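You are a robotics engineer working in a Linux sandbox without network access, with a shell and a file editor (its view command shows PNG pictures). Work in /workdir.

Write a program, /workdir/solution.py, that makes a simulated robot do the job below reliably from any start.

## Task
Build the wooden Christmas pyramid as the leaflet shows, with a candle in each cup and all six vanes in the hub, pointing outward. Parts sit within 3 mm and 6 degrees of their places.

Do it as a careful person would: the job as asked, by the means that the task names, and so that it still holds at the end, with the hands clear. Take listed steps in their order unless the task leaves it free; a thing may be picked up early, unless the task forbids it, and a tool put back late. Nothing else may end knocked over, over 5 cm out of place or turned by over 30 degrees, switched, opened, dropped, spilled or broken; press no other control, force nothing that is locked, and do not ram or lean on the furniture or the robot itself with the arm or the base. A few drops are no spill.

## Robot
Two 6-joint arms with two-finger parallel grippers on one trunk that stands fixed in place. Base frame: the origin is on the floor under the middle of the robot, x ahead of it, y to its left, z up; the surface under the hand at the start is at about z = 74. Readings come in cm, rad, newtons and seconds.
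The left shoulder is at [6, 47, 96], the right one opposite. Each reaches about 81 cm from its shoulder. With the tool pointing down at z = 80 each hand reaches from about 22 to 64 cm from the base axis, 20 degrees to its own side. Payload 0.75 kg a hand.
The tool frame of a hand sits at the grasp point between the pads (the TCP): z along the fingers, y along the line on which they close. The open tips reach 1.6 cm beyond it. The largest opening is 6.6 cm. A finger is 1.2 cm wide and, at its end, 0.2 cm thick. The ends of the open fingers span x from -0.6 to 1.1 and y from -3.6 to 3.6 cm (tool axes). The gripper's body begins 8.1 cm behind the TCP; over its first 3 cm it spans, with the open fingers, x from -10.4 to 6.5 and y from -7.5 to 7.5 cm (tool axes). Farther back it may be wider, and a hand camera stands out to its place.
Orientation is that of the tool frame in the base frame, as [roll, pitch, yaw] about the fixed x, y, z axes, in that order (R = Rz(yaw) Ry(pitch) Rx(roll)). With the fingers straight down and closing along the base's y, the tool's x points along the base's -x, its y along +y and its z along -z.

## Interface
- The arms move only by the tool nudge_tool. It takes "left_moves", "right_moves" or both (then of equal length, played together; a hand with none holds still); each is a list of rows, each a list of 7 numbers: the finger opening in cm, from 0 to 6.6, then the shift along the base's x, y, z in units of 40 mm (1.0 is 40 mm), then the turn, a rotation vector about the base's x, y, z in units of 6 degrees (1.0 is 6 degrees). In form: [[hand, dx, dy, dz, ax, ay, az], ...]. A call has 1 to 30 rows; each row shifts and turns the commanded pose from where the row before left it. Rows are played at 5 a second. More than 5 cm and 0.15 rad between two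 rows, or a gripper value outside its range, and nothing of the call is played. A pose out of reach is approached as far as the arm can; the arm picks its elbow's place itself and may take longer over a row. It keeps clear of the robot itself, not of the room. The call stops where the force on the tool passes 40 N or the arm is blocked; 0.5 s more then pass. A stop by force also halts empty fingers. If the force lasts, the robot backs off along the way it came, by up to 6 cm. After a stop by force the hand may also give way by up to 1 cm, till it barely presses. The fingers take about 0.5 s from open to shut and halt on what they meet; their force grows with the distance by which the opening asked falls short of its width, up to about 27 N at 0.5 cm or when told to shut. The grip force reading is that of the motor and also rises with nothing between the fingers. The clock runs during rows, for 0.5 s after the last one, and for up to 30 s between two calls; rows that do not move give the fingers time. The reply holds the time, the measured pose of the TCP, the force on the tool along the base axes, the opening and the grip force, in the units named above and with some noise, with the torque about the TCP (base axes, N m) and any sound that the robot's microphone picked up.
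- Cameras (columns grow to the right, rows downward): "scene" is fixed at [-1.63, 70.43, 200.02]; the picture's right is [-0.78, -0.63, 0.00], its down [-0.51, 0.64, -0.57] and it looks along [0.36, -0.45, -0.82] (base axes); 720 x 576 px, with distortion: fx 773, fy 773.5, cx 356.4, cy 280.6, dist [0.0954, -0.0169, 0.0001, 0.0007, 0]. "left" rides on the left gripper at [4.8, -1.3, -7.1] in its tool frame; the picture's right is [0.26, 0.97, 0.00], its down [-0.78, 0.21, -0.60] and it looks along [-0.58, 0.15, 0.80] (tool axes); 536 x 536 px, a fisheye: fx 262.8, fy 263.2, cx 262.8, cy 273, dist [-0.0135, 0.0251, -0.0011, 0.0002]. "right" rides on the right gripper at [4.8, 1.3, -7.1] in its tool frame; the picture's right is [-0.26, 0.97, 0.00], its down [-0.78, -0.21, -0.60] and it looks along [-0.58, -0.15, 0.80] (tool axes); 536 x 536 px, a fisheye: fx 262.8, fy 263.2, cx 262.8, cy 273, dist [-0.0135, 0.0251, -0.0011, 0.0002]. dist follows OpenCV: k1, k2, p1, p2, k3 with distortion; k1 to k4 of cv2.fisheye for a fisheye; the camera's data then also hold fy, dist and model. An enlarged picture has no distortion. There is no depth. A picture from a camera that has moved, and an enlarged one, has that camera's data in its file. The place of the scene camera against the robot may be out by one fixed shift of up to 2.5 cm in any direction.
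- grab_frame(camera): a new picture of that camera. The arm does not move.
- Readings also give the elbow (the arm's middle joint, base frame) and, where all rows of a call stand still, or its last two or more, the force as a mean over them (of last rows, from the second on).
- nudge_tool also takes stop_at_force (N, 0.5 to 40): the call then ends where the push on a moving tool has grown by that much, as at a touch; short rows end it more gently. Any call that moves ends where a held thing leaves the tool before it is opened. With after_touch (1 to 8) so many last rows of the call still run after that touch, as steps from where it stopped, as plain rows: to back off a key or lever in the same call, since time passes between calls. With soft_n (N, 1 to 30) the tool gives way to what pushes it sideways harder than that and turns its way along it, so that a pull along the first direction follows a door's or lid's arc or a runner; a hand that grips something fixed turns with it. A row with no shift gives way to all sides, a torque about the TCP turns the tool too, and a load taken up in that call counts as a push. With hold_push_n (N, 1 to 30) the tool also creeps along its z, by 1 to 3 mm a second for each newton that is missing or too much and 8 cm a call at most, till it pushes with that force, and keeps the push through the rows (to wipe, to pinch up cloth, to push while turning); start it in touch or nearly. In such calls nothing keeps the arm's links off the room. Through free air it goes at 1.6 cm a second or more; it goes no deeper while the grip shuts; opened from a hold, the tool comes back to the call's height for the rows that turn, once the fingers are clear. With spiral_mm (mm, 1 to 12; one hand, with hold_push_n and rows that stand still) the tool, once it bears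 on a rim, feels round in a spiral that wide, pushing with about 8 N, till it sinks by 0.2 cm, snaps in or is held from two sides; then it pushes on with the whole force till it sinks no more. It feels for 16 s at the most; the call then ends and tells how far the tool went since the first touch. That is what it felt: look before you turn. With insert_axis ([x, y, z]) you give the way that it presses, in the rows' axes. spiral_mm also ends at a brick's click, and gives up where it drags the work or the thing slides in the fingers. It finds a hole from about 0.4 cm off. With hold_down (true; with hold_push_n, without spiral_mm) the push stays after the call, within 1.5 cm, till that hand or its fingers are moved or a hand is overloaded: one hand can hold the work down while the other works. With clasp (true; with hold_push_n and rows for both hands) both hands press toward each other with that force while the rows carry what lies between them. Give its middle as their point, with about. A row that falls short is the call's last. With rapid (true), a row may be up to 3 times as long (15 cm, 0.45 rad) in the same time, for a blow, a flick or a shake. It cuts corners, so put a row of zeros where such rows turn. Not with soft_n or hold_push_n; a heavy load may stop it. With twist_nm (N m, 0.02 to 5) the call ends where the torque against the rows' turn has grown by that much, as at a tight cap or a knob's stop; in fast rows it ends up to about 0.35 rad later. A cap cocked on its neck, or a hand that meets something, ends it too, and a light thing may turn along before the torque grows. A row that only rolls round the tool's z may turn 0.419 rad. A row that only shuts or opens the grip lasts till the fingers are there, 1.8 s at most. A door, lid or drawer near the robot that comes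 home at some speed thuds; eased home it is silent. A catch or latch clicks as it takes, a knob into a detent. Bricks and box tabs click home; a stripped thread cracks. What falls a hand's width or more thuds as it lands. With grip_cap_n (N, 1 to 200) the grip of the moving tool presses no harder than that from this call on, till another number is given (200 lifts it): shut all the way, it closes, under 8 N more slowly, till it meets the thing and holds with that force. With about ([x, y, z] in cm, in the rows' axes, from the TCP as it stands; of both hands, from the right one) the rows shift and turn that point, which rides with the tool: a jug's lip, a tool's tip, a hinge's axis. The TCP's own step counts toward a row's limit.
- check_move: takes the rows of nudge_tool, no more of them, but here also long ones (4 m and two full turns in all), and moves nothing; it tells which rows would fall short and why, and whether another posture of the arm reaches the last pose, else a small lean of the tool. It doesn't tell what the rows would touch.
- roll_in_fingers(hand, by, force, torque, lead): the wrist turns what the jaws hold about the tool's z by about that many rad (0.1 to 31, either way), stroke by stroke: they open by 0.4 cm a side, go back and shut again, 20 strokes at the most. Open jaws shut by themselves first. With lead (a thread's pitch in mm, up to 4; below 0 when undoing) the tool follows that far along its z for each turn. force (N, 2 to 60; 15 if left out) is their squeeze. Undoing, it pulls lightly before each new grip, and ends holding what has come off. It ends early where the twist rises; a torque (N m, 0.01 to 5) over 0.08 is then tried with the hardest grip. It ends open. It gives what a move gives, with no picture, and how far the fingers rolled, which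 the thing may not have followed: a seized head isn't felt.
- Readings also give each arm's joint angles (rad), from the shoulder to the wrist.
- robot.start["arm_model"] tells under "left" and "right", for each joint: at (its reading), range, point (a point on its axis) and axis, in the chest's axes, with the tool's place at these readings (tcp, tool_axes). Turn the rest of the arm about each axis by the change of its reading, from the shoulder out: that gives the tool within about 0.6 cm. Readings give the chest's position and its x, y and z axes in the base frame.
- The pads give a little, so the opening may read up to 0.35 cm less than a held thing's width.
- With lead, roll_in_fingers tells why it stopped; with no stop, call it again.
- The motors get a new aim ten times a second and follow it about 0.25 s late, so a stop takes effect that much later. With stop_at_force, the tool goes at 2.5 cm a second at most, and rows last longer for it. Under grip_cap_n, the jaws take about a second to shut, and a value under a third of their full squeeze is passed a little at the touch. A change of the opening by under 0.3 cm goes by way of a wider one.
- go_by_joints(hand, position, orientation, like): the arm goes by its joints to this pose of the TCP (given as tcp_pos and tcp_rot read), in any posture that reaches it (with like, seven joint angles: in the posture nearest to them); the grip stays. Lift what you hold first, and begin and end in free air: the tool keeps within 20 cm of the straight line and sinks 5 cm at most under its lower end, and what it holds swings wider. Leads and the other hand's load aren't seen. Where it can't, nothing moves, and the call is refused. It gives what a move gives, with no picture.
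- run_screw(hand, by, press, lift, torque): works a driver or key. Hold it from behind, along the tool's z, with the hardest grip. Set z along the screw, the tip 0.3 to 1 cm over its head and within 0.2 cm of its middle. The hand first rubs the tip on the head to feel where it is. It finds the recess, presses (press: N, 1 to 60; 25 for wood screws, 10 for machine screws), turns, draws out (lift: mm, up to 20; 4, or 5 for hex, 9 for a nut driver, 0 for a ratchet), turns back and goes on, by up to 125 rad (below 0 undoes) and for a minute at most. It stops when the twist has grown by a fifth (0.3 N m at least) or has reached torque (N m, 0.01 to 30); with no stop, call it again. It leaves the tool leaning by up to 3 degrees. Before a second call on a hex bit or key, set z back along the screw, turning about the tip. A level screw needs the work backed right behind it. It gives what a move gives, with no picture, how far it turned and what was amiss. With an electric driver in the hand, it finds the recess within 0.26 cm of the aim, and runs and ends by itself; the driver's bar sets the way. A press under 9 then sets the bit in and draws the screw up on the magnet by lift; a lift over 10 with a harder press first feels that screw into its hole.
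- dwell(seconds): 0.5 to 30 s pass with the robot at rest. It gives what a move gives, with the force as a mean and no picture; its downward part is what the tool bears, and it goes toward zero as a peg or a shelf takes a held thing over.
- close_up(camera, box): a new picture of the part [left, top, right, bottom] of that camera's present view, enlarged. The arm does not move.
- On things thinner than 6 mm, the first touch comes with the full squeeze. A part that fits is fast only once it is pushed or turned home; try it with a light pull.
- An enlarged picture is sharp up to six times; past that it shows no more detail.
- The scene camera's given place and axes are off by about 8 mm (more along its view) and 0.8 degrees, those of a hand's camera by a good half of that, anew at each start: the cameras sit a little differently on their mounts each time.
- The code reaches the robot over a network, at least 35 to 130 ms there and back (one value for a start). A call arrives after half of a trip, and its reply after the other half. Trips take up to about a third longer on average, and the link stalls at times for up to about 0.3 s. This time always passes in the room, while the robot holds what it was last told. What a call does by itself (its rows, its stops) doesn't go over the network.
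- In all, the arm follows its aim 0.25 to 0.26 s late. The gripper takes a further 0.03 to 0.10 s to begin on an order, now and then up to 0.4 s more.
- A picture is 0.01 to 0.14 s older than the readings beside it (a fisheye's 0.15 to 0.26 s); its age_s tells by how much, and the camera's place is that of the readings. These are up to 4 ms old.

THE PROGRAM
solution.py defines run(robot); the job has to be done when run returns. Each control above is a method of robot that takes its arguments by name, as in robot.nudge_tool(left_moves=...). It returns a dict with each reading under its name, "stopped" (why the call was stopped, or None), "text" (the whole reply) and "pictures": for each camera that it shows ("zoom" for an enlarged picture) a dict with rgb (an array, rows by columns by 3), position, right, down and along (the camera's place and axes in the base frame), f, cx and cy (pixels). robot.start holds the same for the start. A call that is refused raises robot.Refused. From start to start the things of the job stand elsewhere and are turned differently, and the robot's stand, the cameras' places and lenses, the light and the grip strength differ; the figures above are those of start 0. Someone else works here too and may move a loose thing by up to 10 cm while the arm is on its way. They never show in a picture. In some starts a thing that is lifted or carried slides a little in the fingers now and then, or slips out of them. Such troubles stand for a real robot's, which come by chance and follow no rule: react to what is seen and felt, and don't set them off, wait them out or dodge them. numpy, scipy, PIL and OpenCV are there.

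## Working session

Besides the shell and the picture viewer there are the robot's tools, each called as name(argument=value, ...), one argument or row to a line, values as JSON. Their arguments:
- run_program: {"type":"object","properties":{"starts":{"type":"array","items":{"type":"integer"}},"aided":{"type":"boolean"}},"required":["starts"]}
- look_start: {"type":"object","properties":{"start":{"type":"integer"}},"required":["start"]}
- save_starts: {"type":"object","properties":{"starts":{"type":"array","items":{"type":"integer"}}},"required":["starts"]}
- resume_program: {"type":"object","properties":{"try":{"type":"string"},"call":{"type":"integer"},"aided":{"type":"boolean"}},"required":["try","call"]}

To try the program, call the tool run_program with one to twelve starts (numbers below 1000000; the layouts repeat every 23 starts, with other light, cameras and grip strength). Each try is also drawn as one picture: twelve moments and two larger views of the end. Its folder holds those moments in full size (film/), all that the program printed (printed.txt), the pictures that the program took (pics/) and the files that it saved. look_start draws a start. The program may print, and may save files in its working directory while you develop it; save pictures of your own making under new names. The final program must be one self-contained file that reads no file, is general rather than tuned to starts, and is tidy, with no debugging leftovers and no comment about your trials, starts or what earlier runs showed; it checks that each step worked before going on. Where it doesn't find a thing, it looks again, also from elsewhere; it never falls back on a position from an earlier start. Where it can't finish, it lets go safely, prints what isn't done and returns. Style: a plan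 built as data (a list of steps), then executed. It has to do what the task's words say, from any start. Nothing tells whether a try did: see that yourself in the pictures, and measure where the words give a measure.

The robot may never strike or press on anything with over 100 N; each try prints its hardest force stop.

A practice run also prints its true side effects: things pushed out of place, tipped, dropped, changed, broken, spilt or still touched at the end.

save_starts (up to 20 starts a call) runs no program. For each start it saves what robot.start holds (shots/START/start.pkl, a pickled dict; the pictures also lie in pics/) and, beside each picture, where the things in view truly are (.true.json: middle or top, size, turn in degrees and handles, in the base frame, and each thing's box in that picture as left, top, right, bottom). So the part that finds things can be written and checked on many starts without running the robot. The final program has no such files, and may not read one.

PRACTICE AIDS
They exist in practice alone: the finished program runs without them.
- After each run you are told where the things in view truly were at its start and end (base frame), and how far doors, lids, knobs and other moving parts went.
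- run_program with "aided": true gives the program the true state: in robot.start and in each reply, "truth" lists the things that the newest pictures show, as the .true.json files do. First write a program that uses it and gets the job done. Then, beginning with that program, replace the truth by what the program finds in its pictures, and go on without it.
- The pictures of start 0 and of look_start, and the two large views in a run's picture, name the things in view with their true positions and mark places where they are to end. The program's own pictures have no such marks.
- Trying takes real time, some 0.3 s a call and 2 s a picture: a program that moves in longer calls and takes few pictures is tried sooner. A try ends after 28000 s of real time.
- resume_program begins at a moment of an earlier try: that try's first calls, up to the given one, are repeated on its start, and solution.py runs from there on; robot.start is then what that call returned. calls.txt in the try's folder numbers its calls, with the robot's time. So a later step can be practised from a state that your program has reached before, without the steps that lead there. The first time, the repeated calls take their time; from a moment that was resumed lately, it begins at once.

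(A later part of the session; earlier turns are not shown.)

```bash
cd /workdir; cat src/90_run*; cat src/32_steps*; cat src/76_transfer*
```

```text
# ---------------------------------------------------------------- working through the plan

PATIENCE = 50


def plan_step(cell, step):
    """A part for a step, and the legs of its way if there is one."""
    seats, loose = free_seats(cell, step), [thing for thing in cell.all(step.part) if not thing.seat]
    if not seats or not loose:
        wanted = [under for thing in cell.kit if thing.kind in (step.host, step.part) for under in thing.stack]
        raise Lost(next(thing for thing in wanted if not thing.found))
    loose = [thing for thing in loose if thing.grip] or [thing for thing in loose if thing.handled] or loose
    loose.sort(key=lambda thing: len(thing.failures) - clearance([thing.body], cell.bodies([thing]), 5.0) / 3)
    if step.host == "base":
        seats = [max(seats, key=lambda seat: seat.T[0, 3])]
    elif len(seats) < len(SLOTS) and not loose[0].grip:
        seats += turned_seats(seats)
    for thing in loose * 2:
        legs = Transfer(cell, thing, seats).solve()
        if legs:
            return thing, legs
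    return loose[0], []


def advance(cell, step):
    """Do the next leg of a step, or what has to come before it."""
    thing, legs = plan_step(cell, step)
    seats, slide = free_seats(cell, step), None
    if step.part == "candle" and not (thing.grip and legs):
        slide = easier_stand(cell, thing, [[seat] for seat in seats], 0.6)
    elif not legs:
        slide = easier_stand(cell, thing, [seats], 10)
    if slide:
        slide_base(*slide)
    elif legs and legs[-1].target.spin:
        turn_hub(cell, legs[-1].target.host, np.clip(legs[-1].target.spin, -75 * DEG, 75 * DEG))
    elif legs:
        ACTIONS[legs[0].action](legs[0], thing)
    elif thing.grip:
        put_aside(thing.parent)
    elif thing.parent:
        raise Lost(thing)
    else:
        rake(cell, thing)


def undone(cell):
    """The steps whose parts are not in their seats."""
    seated, steps = [thing.kind for thing in cell.kit if thing.seat and thing.found], []
    for step in PLAN:
        if step.part in seated:
            seated.remove(step.part)
        else:
            steps.append(step)
    return steps


def free_hands(cell):
    """Take the hands away from what they touch; give the part that has slipped out of one, if any."""
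    fallen = None
    for arm in sorted(cell.arms.values(), key=lambda arm: bool(arm.held)):
        thing = arm.held
        if thing:
            arm.jaws(0)
        if thing and arm.width < EMPTY:
            fallen, thing.grip = thing, None
            thing.lay(on_table(thing.shape, thing.T), 2.0)
        if arm.held:
            lift_clear(arm, 0)
        elif Space(arm).room(arm.T, arm.width) < 0.5:
            let_go(arm, arm.opening)
    return fallen


def find_in_hand(thing):
    """Look from two sides at a part that has shifted in the fingers; if that doesn't find it, lay it down."""
    arm = thing.parent
    for jolt in (1.5, 3.0, 5.0):
        go_and_watch(arm.partner, place(thing.T, thing.shape.cloud[::9] * 1.2), others=[arm.camera.T[:3, 3]])
        points = place(thing.T, thing.shape.middle + 1.5 * (thing.shape.corners - thing.shape.middle))
        marks = [arm.cell.track(thing, arm.cell.picture(eye, points), jolt) or 0 for eye in (arm.partner, arm)]
        if max(marks) > 0.65:
            return
    put_aside(arm)


def back_off(arm):
    """Draw a blocked arm back; give the thing that it most likely met."""
    others = [thing for thing in arm.cell.things if not thing.grip]
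    nearest = min(others, key=lambda thing: clearance(arm.bodies, [thing.body], 20.0))
    space, retreats = Space(arm), (shifted(arm.T, LIFT * Z), backed(arm.T, LIFT), arm.T)
    arm.glide(max(retreats, key=lambda T: space.room(T, arm.width, arm.cargo, 1.0)), 0.6)
    return nearest.stack[-1]


def recover(cell, setback):
    lost = free_hands(cell) or getattr(setback, "thing", None)
    if isinstance(setback, Blocked) and not lost:
        lost = back_off(setback.arm)
    if isinstance(setback, Proud):
        press_home(cell, setback.thing)
    elif lost and lost.grip:
        find_in_hand(lost)
    elif lost:
        look_for(cell, lost)


def build(cell):
    """Do the steps in their order and look the result over; give up on a step that keeps failing."""
    setback, effort = None, Counter()
    while max(effort.values(), default=0) < PATIENCE:
        steps = undone(cell)
        effort[len(steps)] += 1
        try:
            if setback:
                recover(cell, setback)
                setback = None
            elif steps:
                advance(cell, steps[0])
            else:
                inspect(cell)
                return
        except (Setback, cell.robot.Refused, ValueError) as trouble:
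            print("Setback:", trouble)
            setback = trouble


def withdraw(cell):
    """Lay down whatever is still held and take both hands out of the way."""
    for arm in sorted(cell.arms.values(), key=lambda arm: not arm.held) * 3:
        with suppress(Setback, cell.robot.Refused):
            free_hands(cell)
            if arm.held:
                put_aside(arm)
            park(arm)


def report(cell):
    faults = [step.name for step in undone(cell)]
    pressed = [thing for thing in cell.things if thing.seat and thing.nudges]
    faults += [f"{thing.kind} pushed fully home" for thing in pressed if not thing.seat.holds(thing)]
    print("Not done: " + ", ".join(faults) if faults else "The pyramid is built.")


def run(robot):
    cell = Cell(robot)
    try:
        for _ in range(3):
            with suppress(Setback):
                survey(cell)
            if cell.things:
                build(cell)
                break
    finally:
        withdraw(cell)
        report(cell)
# ---------------------------------------------------------------- the leaflet's steps

Step = namedtuple("Step", "name part host places mouths")
CUP_SEATS = [pose(p=cup + CUP_FLOOR * Z) for cup in CUPS]
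PLAN = [
    *[Step(f"candle {k + 1} in a cup", "candle", "base", CUP_SEATS, [CUP_RIM - CUP_FLOOR]) for k in range(4)],
    Step("spindle in the bearing", "spindle", "base", [pose(p=CUP_FLOOR * Z)], [14.6, CUP_RIM - CUP_FLOOR]),
    Step("fir over the spindle", "fir", "base", [pose(p=(CUP_FLOOR + CAROUSEL_TOP) * Z)],
         [SPINDLE_LENGTH - CAROUSEL_TOP]),
    Step("crossbar on the posts", "crossbar", "base", [pose(p=POST_SHOULDER * Z)],
         [CUP_FLOOR + SPINDLE_LENGTH - POST_SHOULDER, POST_TOP - POST_SHOULDER]),
    Step("hub on the spindle", "hub", "base", [pose(p=(CUP_FLOOR + SPINDLE_LENGTH - HUB_BORE) * Z)], [HUB_BORE]),
    *[Step(f"vane {k + 1} in the hub", "vane", "hub", SLOTS, [TAB]) for k in range(6)],
]


class Seat(namedtuple("Seat", "host local mouths spin", defaults=[0.0])):
    """A part's place on its host, once that is turned by spin.

    The mouths are the heights above it at which the part, on its way down, enters something or goes over it.
    """

    @property
    def T(self):
        return self.host.T @ pose(about_z(self.spin)) @ self.local

    def holds(self, thing, height=0.28, degrees=6.0):
        """Whether the thing is in this seat, and neither higher nor more tilted than that."""
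        there = inverse(self.T) @ thing.T
        spin = 0 if thing.shape.round else min(angle(there[:3, 0], T[:3, 0]) for T in SYMMETRIES[thing.kind])
        engaged = norm(there[:2, 3]) < 0.8 and spin < 15 * DEG
        return engaged and -0.8 < there[2, 3] < height and angle(there[:3, 2], Z) < degrees * DEG


def free_seats(cell, step):
    taken = [thing.seat.local for thing in cell.all(step.part) if thing.seat]
    return [Seat(host, local, step.mouths) for host in cell.all(step.host) for local in step.places
            if not any(local is T for T in taken)]


# ---------------------------------------------------------------- from where a part is to its seat

Leg = namedtuple("Leg", "action arm grip tool target")
LIFT = 3.5
ON_TABLE, IN_AIR = ([26, -45, TABLE], [58, 45, TABLE]), ([28, -22, 83], [50, 22, 100])


def free_spots(cell, thing, low, high, margin, count):
    """Random points in a box, if possible with that margin to the other things and well inside the table's edge."""
    spots = RANDOM.uniform(low, high, (20 * count, 3))
    rooms = [shape.beyond(unplace(T, spots)) for shape, T in cell.bodies([thing])]
    rooms += [norm(spots - snag, axis=1) - 6 for snag in cell.snags] + [cell.inland(spots) - max(7 - margin, 1)]
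    return spots[np.argsort(-np.min(rooms, axis=0, initial=margin), kind="stable")[:count]]


class Transfer:
    """The cheapest chain of grips that takes a part to a seat, by way of the table or the other hand."""

    def __init__(self, cell, thing, seats):
        self.cell, self.thing, self.seats, self.found = cell, thing, seats, {}
        self.holds = [(arm, grip) for arm in cell.arms.values() for grip in GRIPS[thing.kind]]
        if thing.grip:
            self.holds.append((thing.parent, thing.grip._replace(T=inverse(thing.local))))
        fellows = cell.all("vane") if thing.kind == "vane" else [thing]
        self.spaces = {(arm, seating): Space(arm, fellows if seating else [thing], False)
                       for arm in cell.arms.values() for seating in (False, True)}
        self.turns, self.skewed = SYMMETRIES[thing.kind], np.array([is_turned(grip.skew) for _, grip in self.holds])
        self.own = np.array([grip.cost + sum(1.5 for hand, T in thing.failures if hand is arm and apart(T, grip.T) < 7)
                             for arm, grip in self.holds])
        self.places = {"pick": [thing.T], "seat": [seat.T for seat in seats]}
        self.lifts = {"pick": LIFT, "lay": LIFT, "pass": 0, "seat": seats[0].mouths[0] + 1}
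        self.options = {action: self.strains(action, places) for action, places in self.places.items()}
        self.options["seat"] += [[1.5 * bool(seat.spin) + 0.5 * abs(seat.spin)] for seat in seats]
        self.costs = {"pick": self.options["pick"].min((1, 2)) + self.own,
                      "seat": self.options["seat"].min((1, 2)) + [grip.seating for _, grip in self.holds]}
        if thing.parent or apart(thing.T, on_table(thing.shape, thing.T, 1)) > 3:
            self.costs["pick"][self.skewed] = np.inf
        if thing.grip:
            self.costs["pick"] = np.r_[np.full(len(self.holds) - 1, np.inf), 0]
            self.costs["seat"][-1] += self.own[-1] - thing.grip.cost
            self.found["pick", (len(self.holds) - 1,)], self.own[-1] = None, np.inf

    def tools(self, action, grip, places):
        """The tool's pose for each place and symmetry of the part."""
        extra = {"pick": grip.skew, "lay": grip.slant}.get(action, np.eye(4))
        tools = np.array(places)[:, None] @ (self.turns @ grip.T @ extra)
        if action == "lay":
            tools[..., 2, 3] -= headroom([(self.thing.shape, tools[0, 0] @ inverse(grip.T))])
        return tools

    def strains(self, action, places):
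        """For each hold, place and symmetry: the worst strain at the grip, behind it and above it."""
        rows, lift = [], self.lifts[action]
        for arm, grip in self.holds:
            tools = self.tools(action, grip, places)
            poses = [tools, tools @ pose(p=-STANDOFF * Z)] + ([pose(p=lift * Z) @ tools] if lift else [])
            rows.append(strain(arm.hand, np.array(poses)).max(0))
        return np.array(rows, np.float32)

    def add_stopovers(self):
        """Free places on the table and in the air where the grip can be changed."""
        cell, thing, shape = self.cell, self.thing, self.thing.shape
        few, rest = len(self.turns) > 2, shape.rests[0]
        radius = norm((place(rest, shape.corners) - place(rest, shape.middle))[:, :2], axis=1).max()
        rest = shifted(rest, -place(rest, shape.middle) * [1, 1, 0])
        self.places["lay"] = [pose(about_z(RANDOM.uniform(0, 2 * np.pi)), spot * [1, 1, 0]) @ rest for spot in
                              free_spots(cell, thing, *ON_TABLE, radius + 2.5, 70 if few else 200)]
        self.places["pass"] = [pose(Rotation.from_quat(RANDOM.normal(size=4)).as_matrix(), spot) @ pose(p=-shape.middle)
                               for spot in free_spots(cell, thing, *IN_AIR, radius + 3, 60 if few else 700)]
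        self.options.update({action: self.strains(action, self.places[action]) for action in ("lay", "pass")})
        self.options["again"] = self.strains("pick", self.places["lay"])
        stands = thing.kind != "spindle"
        for action, then, price in (("lay", "again", 2.0 if stands else np.inf), ("pass", "pass", 2.5)):
            giving, taking = self.options[action].min(2), self.options[then].min(2)
            self.costs[action] = np.array([(row + taking).min(1) for row in giving]) + self.own + price
        hands = np.array([arm.hand for arm, _ in self.holds])
        points = np.array([place(grip.T, [PINCH, -9 * Z]) for _, grip in self.holds])
        roomy = np.any([(norm(place(T, points) - points[:, None], axis=3) > [2.1, 10]).all(2) for T in self.turns], 0)
        self.costs["pass"][(hands == hands[:, None]) | ~roomy | self.skewed] = np.inf

    def squeeze(self, action, arm, grip, tool):
        """The cost of coming near other things while gripping or letting go there."""
        path, room = [(backed(tool, d), grip.gape) for d in (0, 1.5, STANDOFF)], 1.0 if self.lifts[action] else 3.0
        wanted = room
        for T, opening in path + [(shifted(tool, z * Z), grip.width) for z in np.arange(self.lifts[action], 1, -2.5)]:
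            room = self.spaces[arm, action == "seat"].room(T, opening, limit=room)
            if room < 0.08 + (wanted - 1) / 2:
                return np.inf
        return 2 * (1 - room / wanted) ** 2

    def best(self, action, hold, places, strains):
        """The cheapest of a hold's options at these places, as cost and leg."""
        (arm, grip), best = self.holds[hold], (np.inf, None)
        tools = self.tools(action, grip, places)
        for m, s in zip(*np.unravel_index(np.argsort(strains, axis=None), strains.shape)):
            if strains[m, s] < best[0] - 0.1:
                cost = strains[m, s] + self.squeeze(action, arm, grip, tools[m, s])
                if cost < best[0]:
                    best = cost, Leg(action, arm, grip, tools[m, s], self.seats[m] if action == "seat" else None)
        return best

    def examine(self, action, holds):
        """Check one link of a chain for collisions; give what that adds to its cost, and its leg."""
        first, places = self.options[action][holds[0]], self.places[action]
        if len(holds) == 1:
            cost, leg = self.best(action, holds[0], places, first)
            return cost - first.min(), leg
        second, (other, grip) = self.options["again" if action == "lay" else action][holds[1]], self.holds[holds[1]]
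        both, best, then = first.min(1) + second.min(1), (np.inf, None), "pick" if action == "lay" else action
        for m in np.argsort(both)[:12]:
            if both[m] < best[0] - 1:
                cost, leg = self.best(action, holds[0], places[m:m + 1], first[m:m + 1])
                strains = second[m] + cost
                for s in np.flatnonzero(np.isfinite(strains)) if action == "pass" else ():
                    taker = arm_bodies(other.hand, places[m] @ self.turns[s] @ grip.T, grip.gape)
                    room = clearance(arm_bodies(leg.arm.hand, leg.tool, leg.grip.gape), taker, 2.5)
                    strains[s] += 2.5 - room if room > 1.0 else np.inf
                    if room < 0 and len(self.turns) == 1:
                        return np.inf, None
                cost, taking = self.best(then, holds[1], places[m:m + 1], strains[None])
                if cost < best[0]:
                    best = cost, leg._replace(target=taking)
        return best[0] - both.min(), best[1]

    def seating(self):
        """The easiest grip at the seat, as cost and leg."""
        best, costs = (np.inf, None), self.costs["seat"]
        for k in np.argsort(costs):
            if costs[k] < best[0] - 0.1:
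                extra, leg = self.examine("seat", (k,))
                best = min(best, (costs[k] + extra, leg), key=lambda option: option[0])
        return best

    def cheapest(self):
        """The cost and the links of the cheapest chain with two stopovers at the most."""
        totals, chains = self.costs["pick"], [[("pick", (k,))] for k in range(len(self.holds))]
        actions, best = [action for action in ("lay", "pass") if action in self.costs], (np.inf, [])
        for _ in range(3 if actions else 1):
            k = int((totals + self.costs["seat"]).argmin())
            best = min(best, (totals[k] + self.costs["seat"][k], chains[k] + [("seat", (k,))]), key=lambda v: v[0])
            if actions:
                onward = np.vstack([totals[:, None] + self.costs[action] for action in actions])
                ways, origins = np.divmod(onward.argmin(0), len(totals))
                totals = onward.min(0)
                chains = [chains[i] + [(actions[w], (int(i), k))] for k, (w, i) in enumerate(zip(ways, origins))]
        return best

    def solve(self):
        """The legs of the best chain that is free of collisions; none if there is no such chain."""
        for _ in range(600):
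            cost, chain = self.cheapest()
            link = next((link for link in chain[-1:] + chain if link not in self.found), None)
            if cost > 3.5 and "lay" not in self.costs:
                self.add_stopovers()
            elif link:
                extra, self.found[link] = self.examine(*link)
                self.costs[link[0]][link[1]] += extra
            else:
                return [self.found[link] for link in chain if self.found[link]]
        return []
```

```bash
cd /workdir; cat src/00_head* src/10_geometry* src/30_parts* src/35_kin* src/37_body* src/55_arm*
```

```text
"""Builds the wooden Christmas pyramid with two soft arms, guided by their hand cameras.

PLAN lists the leaflet's steps. The robot first surveys the table and fits models of the parts to its pictures;
one Kalman filter holds the places of all things together with the errors of the arms and the cameras.
For each step it plans a chain of grips, carries the part to its seat, inserts it while the other hand watches,
and checks that it sits right. After a setback it frees its hands, looks again and plans anew.
"""

from collections import Counter, namedtuple
from contextlib import suppress
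from functools import cached_property
from itertools import product

import cv2
import numpy as np
from numpy.linalg import norm
from scipy.linalg import block_diag
from scipy.ndimage import uniform_filter1d
from scipy.spatial import ConvexHull
from scipy.spatial.transform import Rotation

# ---------------------------------------------------------------- geometry (cm, rad)

X, Y, Z = np.eye(3)
DEG = np.pi / 180
TABLE = 74.0
RANDOM = np.random.default_rng(0)


def unit(v):
    v = np.asarray(v, float)
    return v / (np.sqrt((v * v).sum(-1, keepdims=True)) + 1e-12)


def turn(vector):
    return cv2.Rodrigues(np.asarray(vector, float))[0]


def turn_vector(R):
    return Rotation.from_matrix(R).as_rotvec()


def turn_onto(a, b):
    """The smallest rotation that takes the direction a to the direction b."""
    axis = np.cross(a, b)
    if norm(axis) < 1e-9:
        return np.eye(3) if a @ b > 0 else turn(np.pi * unit(np.cross(a, [0.3, 0.8, 0.5])))
    return turn(unit(axis) * np.arctan2(norm(axis), a @ b))


def angle(a, b):
    return float(np.arccos(np.clip(unit(a) @ unit(b), -1, 1)))


def pose(R=None, p=(0, 0, 0)):
    T = np.eye(4)
    if R is not None:
        T[:3, :3] = R
    T[:3, 3] = p
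    return T


def inverse(T):
    return pose(T[:3, :3].T, -T[:3, 3] @ T[:3, :3])


def shifted(T, shift):
    return pose(T[:3, :3], T[:3, 3] + shift)


def place(T, points):
    return np.asarray(points, float) @ T[:3, :3].T + T[:3, 3]


def unplace(T, points):
    return (np.asarray(points, float) - T[:3, 3]) @ T[:3, :3]


def twist(v):
    return pose(turn(v[3:]), v[:3])


def is_turned(T):
    return T.trace() < 3.99


def gap(A, B):
    """Shift and rotation vector from pose A to pose B, in the outer axes."""
    return B[:3, 3] - A[:3, 3], turn_vector(B[:3, :3] @ A[:3, :3].T)


def blend(A, B, share):
    shift, spin = gap(A, B)
    return pose(turn(spin * share) @ A[:3, :3], A[:3, 3] + shift * share)


def ring(count, phase=0.0):
    a = (np.arange(count) + phase) * 2 * np.pi / count
    return np.c_[np.cos(a), np.sin(a), 0 * a]


def shares(length, spacing, least=1):
    count = max(least, int(round(length / spacing)))
    return (np.arange(count) + 0.5) / count


def ramp(value, low, high):
    return np.clip((value - low) / (high - low), 0, 1)


# ---------------------------------------------------------------- the kit

KIT = ["base", "leaflet", "fir", "crossbar", "spindle", "rack", "holder",
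       *["candle"] * 4, "hub", "stand", *["vane"] * 6]
BASE_RADIUS = 10.97
CUPS = 9.2 * ring(4, 0.5)
CUP_FLOOR, CUP_RIM = 2.2, 3.7
POST_X, POST_SHOULDER, POST_TOP = 6.4, 16.5, 18.1
SPINDLE_LENGTH, CAROUSEL_TOP = 19.8, 2.4
HUB_TOP, HUB_BORE, TAB = 2.2, 2.75, 1.9
SLOTS = [pose(turn(Z * k * 60 * DEG)) @ pose(p=[3.4, 0, HUB_TOP]) for k in range(6)]
RACK_SLOTS = [pose(turn(Z * 90 * DEG), [x, 0, 2.6]) for x in np.arange(-12.5, 13, 5)]
CANDLE_HOLES = [pose(p=[x, 0, 0.5]) for x in (-6, -2, 2, 6)]
HOMES = {"candle": ("holder", CANDLE_HOLES),
         "vane": ("rack", [slot @ pose(turn(Z * way)) for slot in RACK_SLOTS for way in (0, np.pi)])}
BLADE = pose(turn(X * 32 * DEG), [0, 0, 0.9])


def make_shapes():
    base = Shape().turned([(BASE_RADIUS, 0), (BASE_RADIUS, 1.35), (10.49, 2.2)], DARK)
    for at in CUPS:
        base.turned([(1.43, 2.24), (1.43, 2.32), (1.04, 2.32), (1.04, CUP_RIM)], BRASS, at).bore(at + CUP_RIM * Z, 0.72)
    for x in (-POST_X, POST_X):
        base.turned([(0.89, 2.2), (0.89, 4), (0.65, 4.7), (0.85, 7), (0.65, 14), (0.89, 15), (0.89, POST_SHOULDER),
                     (0.39, POST_SHOULDER), (0.39, 17.96), (0.26, POST_TOP)], PALE, x * X)
    base.turned([(1.075, 2.2), (1.075, CUP_RIM)], BRASS).bore(CUP_RIM * Z, 0.515)
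    candle = Shape().turned([(0.59, 0), (0.69, 0.12), (0.69, 6.4), (0.2, 7.2)], RED)
    spindle = Shape().turned([(0.36, 0), (0.49, 0.14), (0.49, 1.6), (4.79, 1.6), (4.79, CAROUSEL_TOP),
                              (0.49, CAROUSEL_TOP), (0.49, 19.66), (0.36, SPINDLE_LENGTH)], PALE)
    fir = Shape().turned([(2.6, 0), (2.6, 0.88), (1.98, 2), (2.2, 2), (2.2, 2.88), (1.62, 4), (1.8, 4), (1.8, 4.88),
                          (1.18, 6), (1.3, 6), (1.3, 6.88), (0.7, 8)], GREEN).bore(8 * Z, 0.56).bore(0 * Z, 0.6, -Z)
    bar = Shape().box([-8, -1.3, 0], [8, 1.3, 1.2], RED)
    for x, radius in ((-POST_X, 0.45), (0, 0.57), (POST_X, 0.45)):
        bar.bore(x * X + 1.2 * Z, radius)
    hub = Shape().turned([(4.6, 0), (4.6, 2.11), (4.5, HUB_TOP), (1.09, HUB_TOP), (1.09, 4.58), (0.4, 5.2)], DARK)
    for slot in SLOTS:
        hub.slot(slot, 1.46, 0.47)
    vane = Shape().box([-0.9, -0.585, 0], [1.5, 0.585, 1.6], PALE, 0.06)
    vane.box([-0.7, -0.18, -TAB], [0.7, 0.18, 0], PALE, 0.05)
    half = [(1.49, 0.55), (7.39, 2.1), (8.91, 1.43), (9.2, 1.0)]
    vane.prism([(x, -y) for x, y in half] + half[::-1], -0.13, 0.13, PALE, BLADE, 0.04)
    rack = Shape().box([-14.5, -2, 0], [14.5, 2, 0.5], PALE, 0.05)
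    rack.box([-14.5, -1.75, 0.5], [14.5, 1.75, 2.6], PALE, 0.05)
    for slot in RACK_SLOTS:
        rack.slot(slot, 1.55, 0.5)
    holder = Shape().box([-8.5, -2.2, 0], [8.5, 2.2, 2], PALE)
    for hole in CANDLE_HOLES:
        holder.bore(hole[:3, 3] + 1.5 * Z, 0.82)
    stand = Shape().box([-3.5, -3.5, 0], [3.5, 3.5, 2], PALE).bore(2 * Z, 0.62)
    propped = pose(turn(-Y * 61.5 * DEG), 0.2 * Z)
    leaflet = Shape().prism([(0, -21), (29.7, -21), (29.7, 21), (0, 21)], 0, 0.1, PAPER, propped)
    leaflet.skin = [skin[(skin[:, 2] < 4) & (skin[:, 5] > -0.1)] for skin in leaflet.skin]
    easel = [(0.2, 0), (18, 0), (18, 0.3), (12, 21)]
    leaflet.hulls.append(np.array([(x, y, z) for x, z in easel for y in (-20.9, 20.9)]))
    shapes = dict(base=base, candle=candle, spindle=spindle, fir=fir, crossbar=bar, hub=hub, vane=vane,
                  rack=rack, holder=holder, stand=stand, leaflet=leaflet)
    for part in (candle, spindle, fir, bar, hub, vane):
        part.portable = True
    spindle.rocking = vane.rocking = 0.02
    hub.play, vane.play, candle.play = np.array([0.015, 0.015, 0.04]), np.full(3, 0.015), np.full(3, 0.003)
    return {kind: shape.done() for kind, shape in shapes.items()}


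SHAPES = make_shapes()
# ---------------------------------------------------------------- arm kinematics

SIDE = {"left": -1, "right": 1}
OTHER = {"left": "right", "right": "left"}
UPPER, FORE, HAND, BEND = 30.585, 30.0, 19.97, 0.196
LEAST_FOLD = 0.25
LOW = np.array([-1.4, -1.6, 0.5, -2.8, 0.22, -2.88])
HIGH = np.array([1.5, 1.17, 2.9, 2.8, 2.08, 2.88])
PARK = np.array([0.0, -0.9, 2.35, 0.0, 1.1, 0.0])


def about_z(a):
    c, s = np.cos(a), np.sin(a)
    return np.array([[c, -s, 0], [s, c, 0], [0, 0, 1]])


def about_y(a):
    c, s = np.cos(a), np.sin(a)
    return np.array([[c, 0, s], [0, 1, 0], [-s, 0, c]])


def shoulder(hand):
    return np.array([6.0, -47.0 * SIDE[hand], 96.0])


def chain(hand, q):
    """The tool's pose, and a point and the axis of each joint."""
    s, root = SIDE[hand], shoulder(hand)
    waist = about_z(s * q[0])
    elbow = root + UPPER * waist @ about_y(q[1] + BEND)[:, 2]
    fore = waist @ about_y(q[1] + q[2]) @ about_z(s * q[3])
    wrist = elbow + FORE * fore[:, 2]
    R = fore @ about_y(q[4]) @ about_z(s * q[5])
    axes = np.array([s * Z, waist[:, 1], waist[:, 1], s * fore[:, 2], fore[:, 1], s * R[:, 2]])
    return pose(R, wrist + HAND * R[:, 2]), np.array([root, root, elbow, wrist, wrist, wrist]), axes


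def forward(hand, q):
    return chain(hand, q)[0]


def jacobian(hand, q):
    T, points, axes = chain(hand, q)
    return np.vstack([np.cross(axes, T[:3, 3] - points).T, axes.T])


def joints_for(hand, T):
    """Elbow-up joint angles for one tool pose or a stack of them; never a straight elbow, which could snap over."""
    s = SIDE[hand]
    x, y, z = np.moveaxis(T[..., :3, 3] - HAND * T[..., :3, 2] - shoulder(hand), -1, 0)
    waist, r = np.arctan2(y, x), np.hypot(x, y)
    fold = np.arccos(np.clip((r * r + z * z - UPPER ** 2 - FORE ** 2) / (2 * UPPER * FORE), -1, np.cos(LEAST_FOLD)))
    lean = np.arctan2(r, z) - np.arctan2(FORE * np.sin(fold), UPPER + FORE * np.cos(fold))
    pitch = lean + fold
    across = np.stack([-np.sin(waist), np.cos(waist), 0 * waist], -1)
    along = np.stack([np.cos(waist) * np.sin(pitch), np.sin(waist) * np.sin(pitch), np.cos(pitch)], -1)
    M = np.stack([np.cross(across, along), across, along], -2) @ T[..., :3, :3]
    return np.stack([s * waist, lean - BEND, fold + BEND, s * np.arctan2(M[..., 1, 2], M[..., 0, 2]),
                     np.arccos(np.clip(M[..., 2, 2], -1, 1)), s * np.arctan2(M[..., 2, 1], -M[..., 2, 0])], -1)


def slack(q):
    """How far a posture stays from the joints' ends and from singular postures."""
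    return np.minimum(q - LOW, HIGH - q).min(-1)


def gravity(hand, q):
    """The torque of the arm's weight on each joint, in N m."""
    T, points, axes = chain(hand, q)
    centres = np.array([(points[1] + 2 * points[2]) / 3, (points[2] + points[3]) / 2, points[3] + 8 * T[:3, 2]])
    carried = np.array([[0, 0, 0], [1, 1, 1], [0, 1, 1], [0, 0, 1], [0, 0, 1], [0, 0, 1]]) * [0.08, 0.08, 0.08]
    levers = ((centres[None] - points[:, None]) * carried[..., None]).sum(1)
    return (np.cross(levers, -Z) * axes).sum(1)


# ---------------------------------------------------------------- the robot's body

PINCH, FINGERTIP = np.array([0.33, 0, 1.3]), np.array([0.36, 0, 1.6])
WIDE = 6.6


def make_finger(side):
    """A finger in the tool's axes, with the jaws shut."""
    def corner(x, z, outer):
        return np.array([x, side * (0.02 + 0.097 * (1.5 - z) + outer * (0.2 + 0.348 * (1.5 - z))), z])

    finger = Shape()
    blade = [(2.0, -4.3), (0.87, 1.6), (-0.14, 1.6), (-2.5, -5.0)]
    faces = unit([[0, -side, -0.097], [0, side, 0.445]])
    for a, b in zip(blade, blade[1:]):
        for outer, face in enumerate(faces):
            finger.line(corner(*a, outer), corner(*b, outer), face, unit([b[1] - a[1], 0, a[0] - b[0]]), BLACK)
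    root = [(2.0, -4.3), (3.0, -4.9), (3.2, -5.8), (2.6, -8.1), (-2.6, -8.1), (-2.5, -5.0)]
    for outline in (blade, root):
        finger.hulls.append(np.array([corner(*a, outer) for a in outline for outer in (0, 1)]))
        finger.cover(finger.hulls[-1], faces[0], BLACK)
    return finger.done()


def make_palm(side):
    palm = Shape().box([-2.5, -7.8, -10.7], [2.4, 7.8, -7.2], BLACK).box([-3.5, -3.4, -22], [3, 3.4, -10], BLACK)
    palm.box([-11, -2.8, -15], [-3, 2.8, -10], BLACK)
    return palm.box([2, 1.3 * side - 1.4, -9.5], [6.8, 1.3 * side + 1.4, -6.6], BLACK).done()


FINGERS = {side: make_finger(side) for side in (-1, 1)}
PALMS = {hand: make_palm(side) for hand, side in SIDE.items()}
LINK = Shape().turned([(3.2, -3), (3.2, FORE + 2)], BLACK).done()
BEAM_CORNER = np.array([17.0, 86.0])
MOUNTS = {hand: pose(about_z(side * 14.8 * DEG) @ about_y(-36.6 * DEG) @ about_z(90 * DEG), [4.82, 1.29 * side, -7.11])
          for hand, side in SIDE.items()}


def finger_bodies(T, opening):
    return [(FINGERS[side], shifted(T, T[:3, 1] * side * opening / 2)) for side in (-1, 1)]


def arm_bodies(hand, T, opening):
    """Fingers, palm, forearm and upper arm, each as (shape, pose)."""
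    _, joints, axes = chain(hand, joints_for(hand, T))
    bodies = finger_bodies(T, opening) + [(PALMS[hand], T)]
    for k in (2, 1):
        along = unit(joints[k + 1] - joints[k])
        bodies.append((LINK, pose(np.c_[np.cross(axes[1], along), axes[1], along], joints[k])))
    return bodies


def clearance(movers, others, limit):
    """The least distance between two lists of bodies, up to the limit."""
    if not others:
        return limit
    middles = np.array([place(T, shape.middle) for shape, T in others])
    radii = np.array([shape.radius for shape, _ in others])
    for shape, T in movers:
        for k in np.flatnonzero(shape.beyond(unplace(T, middles)) < radii + limit):
            other, between = others[k][0], inverse(others[k][1]) @ T
            limit = other.distance(place(between, shape.cloud), limit)
            limit = shape.distance(unplace(between, other.cloud), limit)
    return limit


def headroom(bodies):
    return min((shape.corners @ T[2, :3]).min() + T[2, 3] for shape, T in bodies) - TABLE


def concealed(bodies, eye, points):
    """Which points the bodies hide from the eye."""
    hidden = np.zeros(len(points), bool)
    rays = unit(points - eye)
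    for shape, T in bodies:
        to = place(T, shape.middle) - eye
        if len(points) and to @ to - max((rays @ to).max(), 0) ** 2 < (shape.radius + 0.1) ** 2:
            hidden |= shape.hides(unplace(T, eye), unplace(T, points), 0.08 if shape.colour == BLACK else 0.02)
    return hidden


# ---------------------------------------------------------------- driving an arm

class Setback(Exception):
    """A step did not work out; it may be tried again."""


class Blocked(Setback):
    """An arm could not finish a move."""

    def __init__(self, arm, why):
        super().__init__(f"the {arm.hand} arm {why}")
        self.arm = arm


class Arm:
    """One arm: the errors of its readings, and moves that make up for its sag and friction."""

    PLAY = np.array([4.2, 12.3, 7.5, 1.7, 1.3, 3.6]) * 1e-3
    GIVE = np.array([8.0, 2.8, 3.1, 15.0, 14.0, 30.0]) * 1e-3
    WOBBLE = spread(0.06, 0.002)

    def __init__(self, cell, hand):
        self.cell, self.hand, self.parent = cell, hand, None
        self.errors = np.zeros(19)
        self.offsets, self.bending, self.footing, self.wobble = np.split(self.errors, [6, 10, 13])
        deviations = np.r_[0.02, 0.02, 0.02, 0.03, 0.03, 0.045, 0.002, 0.003, 0.01, 0.01, 0.3, 0.3, 0.4]
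        cell.belief.add(self, block_diag(np.diag(deviations ** 2), self.WOBBLE))
        self.camera = Frame(cell.belief, self, MOUNTS[hand], spread([0.28, 0.28, 0.55], 0.006))
        self.q, self.opening = None, WIDE
        self.read(cell.robot.start)
        self.lens = View(cell.robot.start["pictures"][hand])
        self.lens.T = self.camera.T
        self.balance = self.lens.white_balance(finger_bodies(self.T, self.width))
        self.aim = forward(hand, self.q - self.GIVE * gravity(hand, self.q))

    def read(self, reply):
        hand = self.hand
        q = np.delete(reply[hand + "_joint angles"], 2)
        told = pose(Rotation.from_euler("xyz", reply[hand + "_tcp_rot"]).as_matrix(), reply[hand + "_tcp_pos"])
        J = jacobian(hand, q)[:3]
        q = q + J.T @ np.linalg.solve(J @ J.T + 100 * np.eye(3), told[:3, 3] - forward(hand, q)[:3, 3])
        if self.q is not None:
            keep = np.exp(-max(norm(q - self.q) - 0.003, 0))
            self.wobble *= keep
            self.cell.belief.fade(slice(self.slots.stop - 6, self.slots.stop), keep, (1 - keep ** 2) * self.WOBBLE)
        self.q, self.load, self.width = q, gravity(hand, q), reply[hand + "_gripper_width"]
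        self.correct(0)

    def correct(self, step):
        self.errors += step
        bent = self.q + self.offsets + np.r_[0, self.bending, 0] * self.load
        T, self.pivots, self.axes = chain(self.hand, bent)
        self.T = shifted(T, self.footing) @ twist(self.wobble)

    def rates(self):
        screws = np.vstack([np.cross(self.pivots + self.footing, self.axes).T, self.axes.T])
        return np.hstack([screws, (screws * self.load)[:, 1:5], np.eye(6, 3), adjoint(self.T)])

    def readings_for(self, T):
        """The joint readings at which the tool truly has this pose."""
        q = joints_for(self.hand, shifted(T @ inverse(twist(self.wobble)), -self.footing)) - self.offsets
        return q - np.r_[0, self.bending, 0] * gravity(self.hand, q)

    @property
    def held(self):
        return next((thing for thing in self.cell.kit if thing.parent is self), None)

    @property
    def cargo(self):
        """The held part's shape and its pose in the tool's axes, if there is one."""
        return self.held and (self.held.shape, self.held.local)

    @property
    def partner(self):
        return self.cell.arms[OTHER[self.hand]]

    @property
    def bodies(self):
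        return arm_bodies(self.hand, self.T, self.width)

    def send(self, aims):
        """Play commanded poses as rows; tell why the robot stopped, if it did."""
        rows, last = [], self.aim
        for aim in aims:
            shift, spin = gap(last, aim)
            count = int(max(norm(shift) / 4.8, norm(spin) / 0.145)) + 1
            row = [float(v) for v in (self.opening, *shift / count / 4, *spin / count / (6 * DEG))]
            rows += [row] * count
            last = aim
        for first in range(0, len(rows), 30):
            reply = self.cell.call("nudge_tool", **{self.hand + "_moves": rows[first:first + 30]})
            self.aim = forward(self.hand, self.q)
            if reply["stopped"]:
                return reply["stopped"]
            if "out of reach" in reply["text"] and apart(self.aim, last) > 8:
                raise Setback(f"the {self.hand} arm fell short")
        self.aim = last
        return None

    def follow(self, poses, free=True):
        """Go through true tool poses. In free air, what is left over corrects the next move."""
        aims, last, lead = [], self.q, np.zeros(6)
        for T in poses:
            q = self.readings_for(T)
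            lead = np.clip(lead + (q - last) / 0.001, -1, 1)
            command = q + lead * self.PLAY - self.GIVE * gravity(self.hand, q)
            aims.append(forward(self.hand, command))
            last = q
        stopped = self.send(aims + aims[-1:])
        if stopped:
            raise Blocked(self, stopped)
        if free:
            miss = last - self.q
            self.aim = forward(self.hand, command - (0.5 + 0.45 * ramp(np.abs(miss), 0.004, 0.012)) * miss)

    def glide(self, T, pace=1.0, free=True):
        """A straight move, at so many cm a row."""
        shift, spin = gap(self.T, T)
        count = int(max(norm(shift), 25 * norm(spin)) / pace) + 1
        self.follow([blend(self.T, T, k / count) for k in range(1, count + 1)], free)

    def miss(self, T, point=PINCH):
        return place(T, point) - place(self.T, point)

    def settle(self, T, within):
        """Correct until the fingertips are that near their place."""
        for _ in range(6):
            miss = self.miss(T)
            if norm(miss * [1, 1, 0.5]) < within and norm(gap(self.T, T)[1]) < 0.02:
                break
            self.glide(T)
            if norm(miss) > 0.7 and norm(self.miss(T) - miss) < 0.1:
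                raise Blocked(self, "has met something")

    def jaws(self, opening):
        self.opening = float(np.clip(opening, 0, WIDE))
        if self.send([self.aim] * 3):
            self.send([self.aim] * 3)
```

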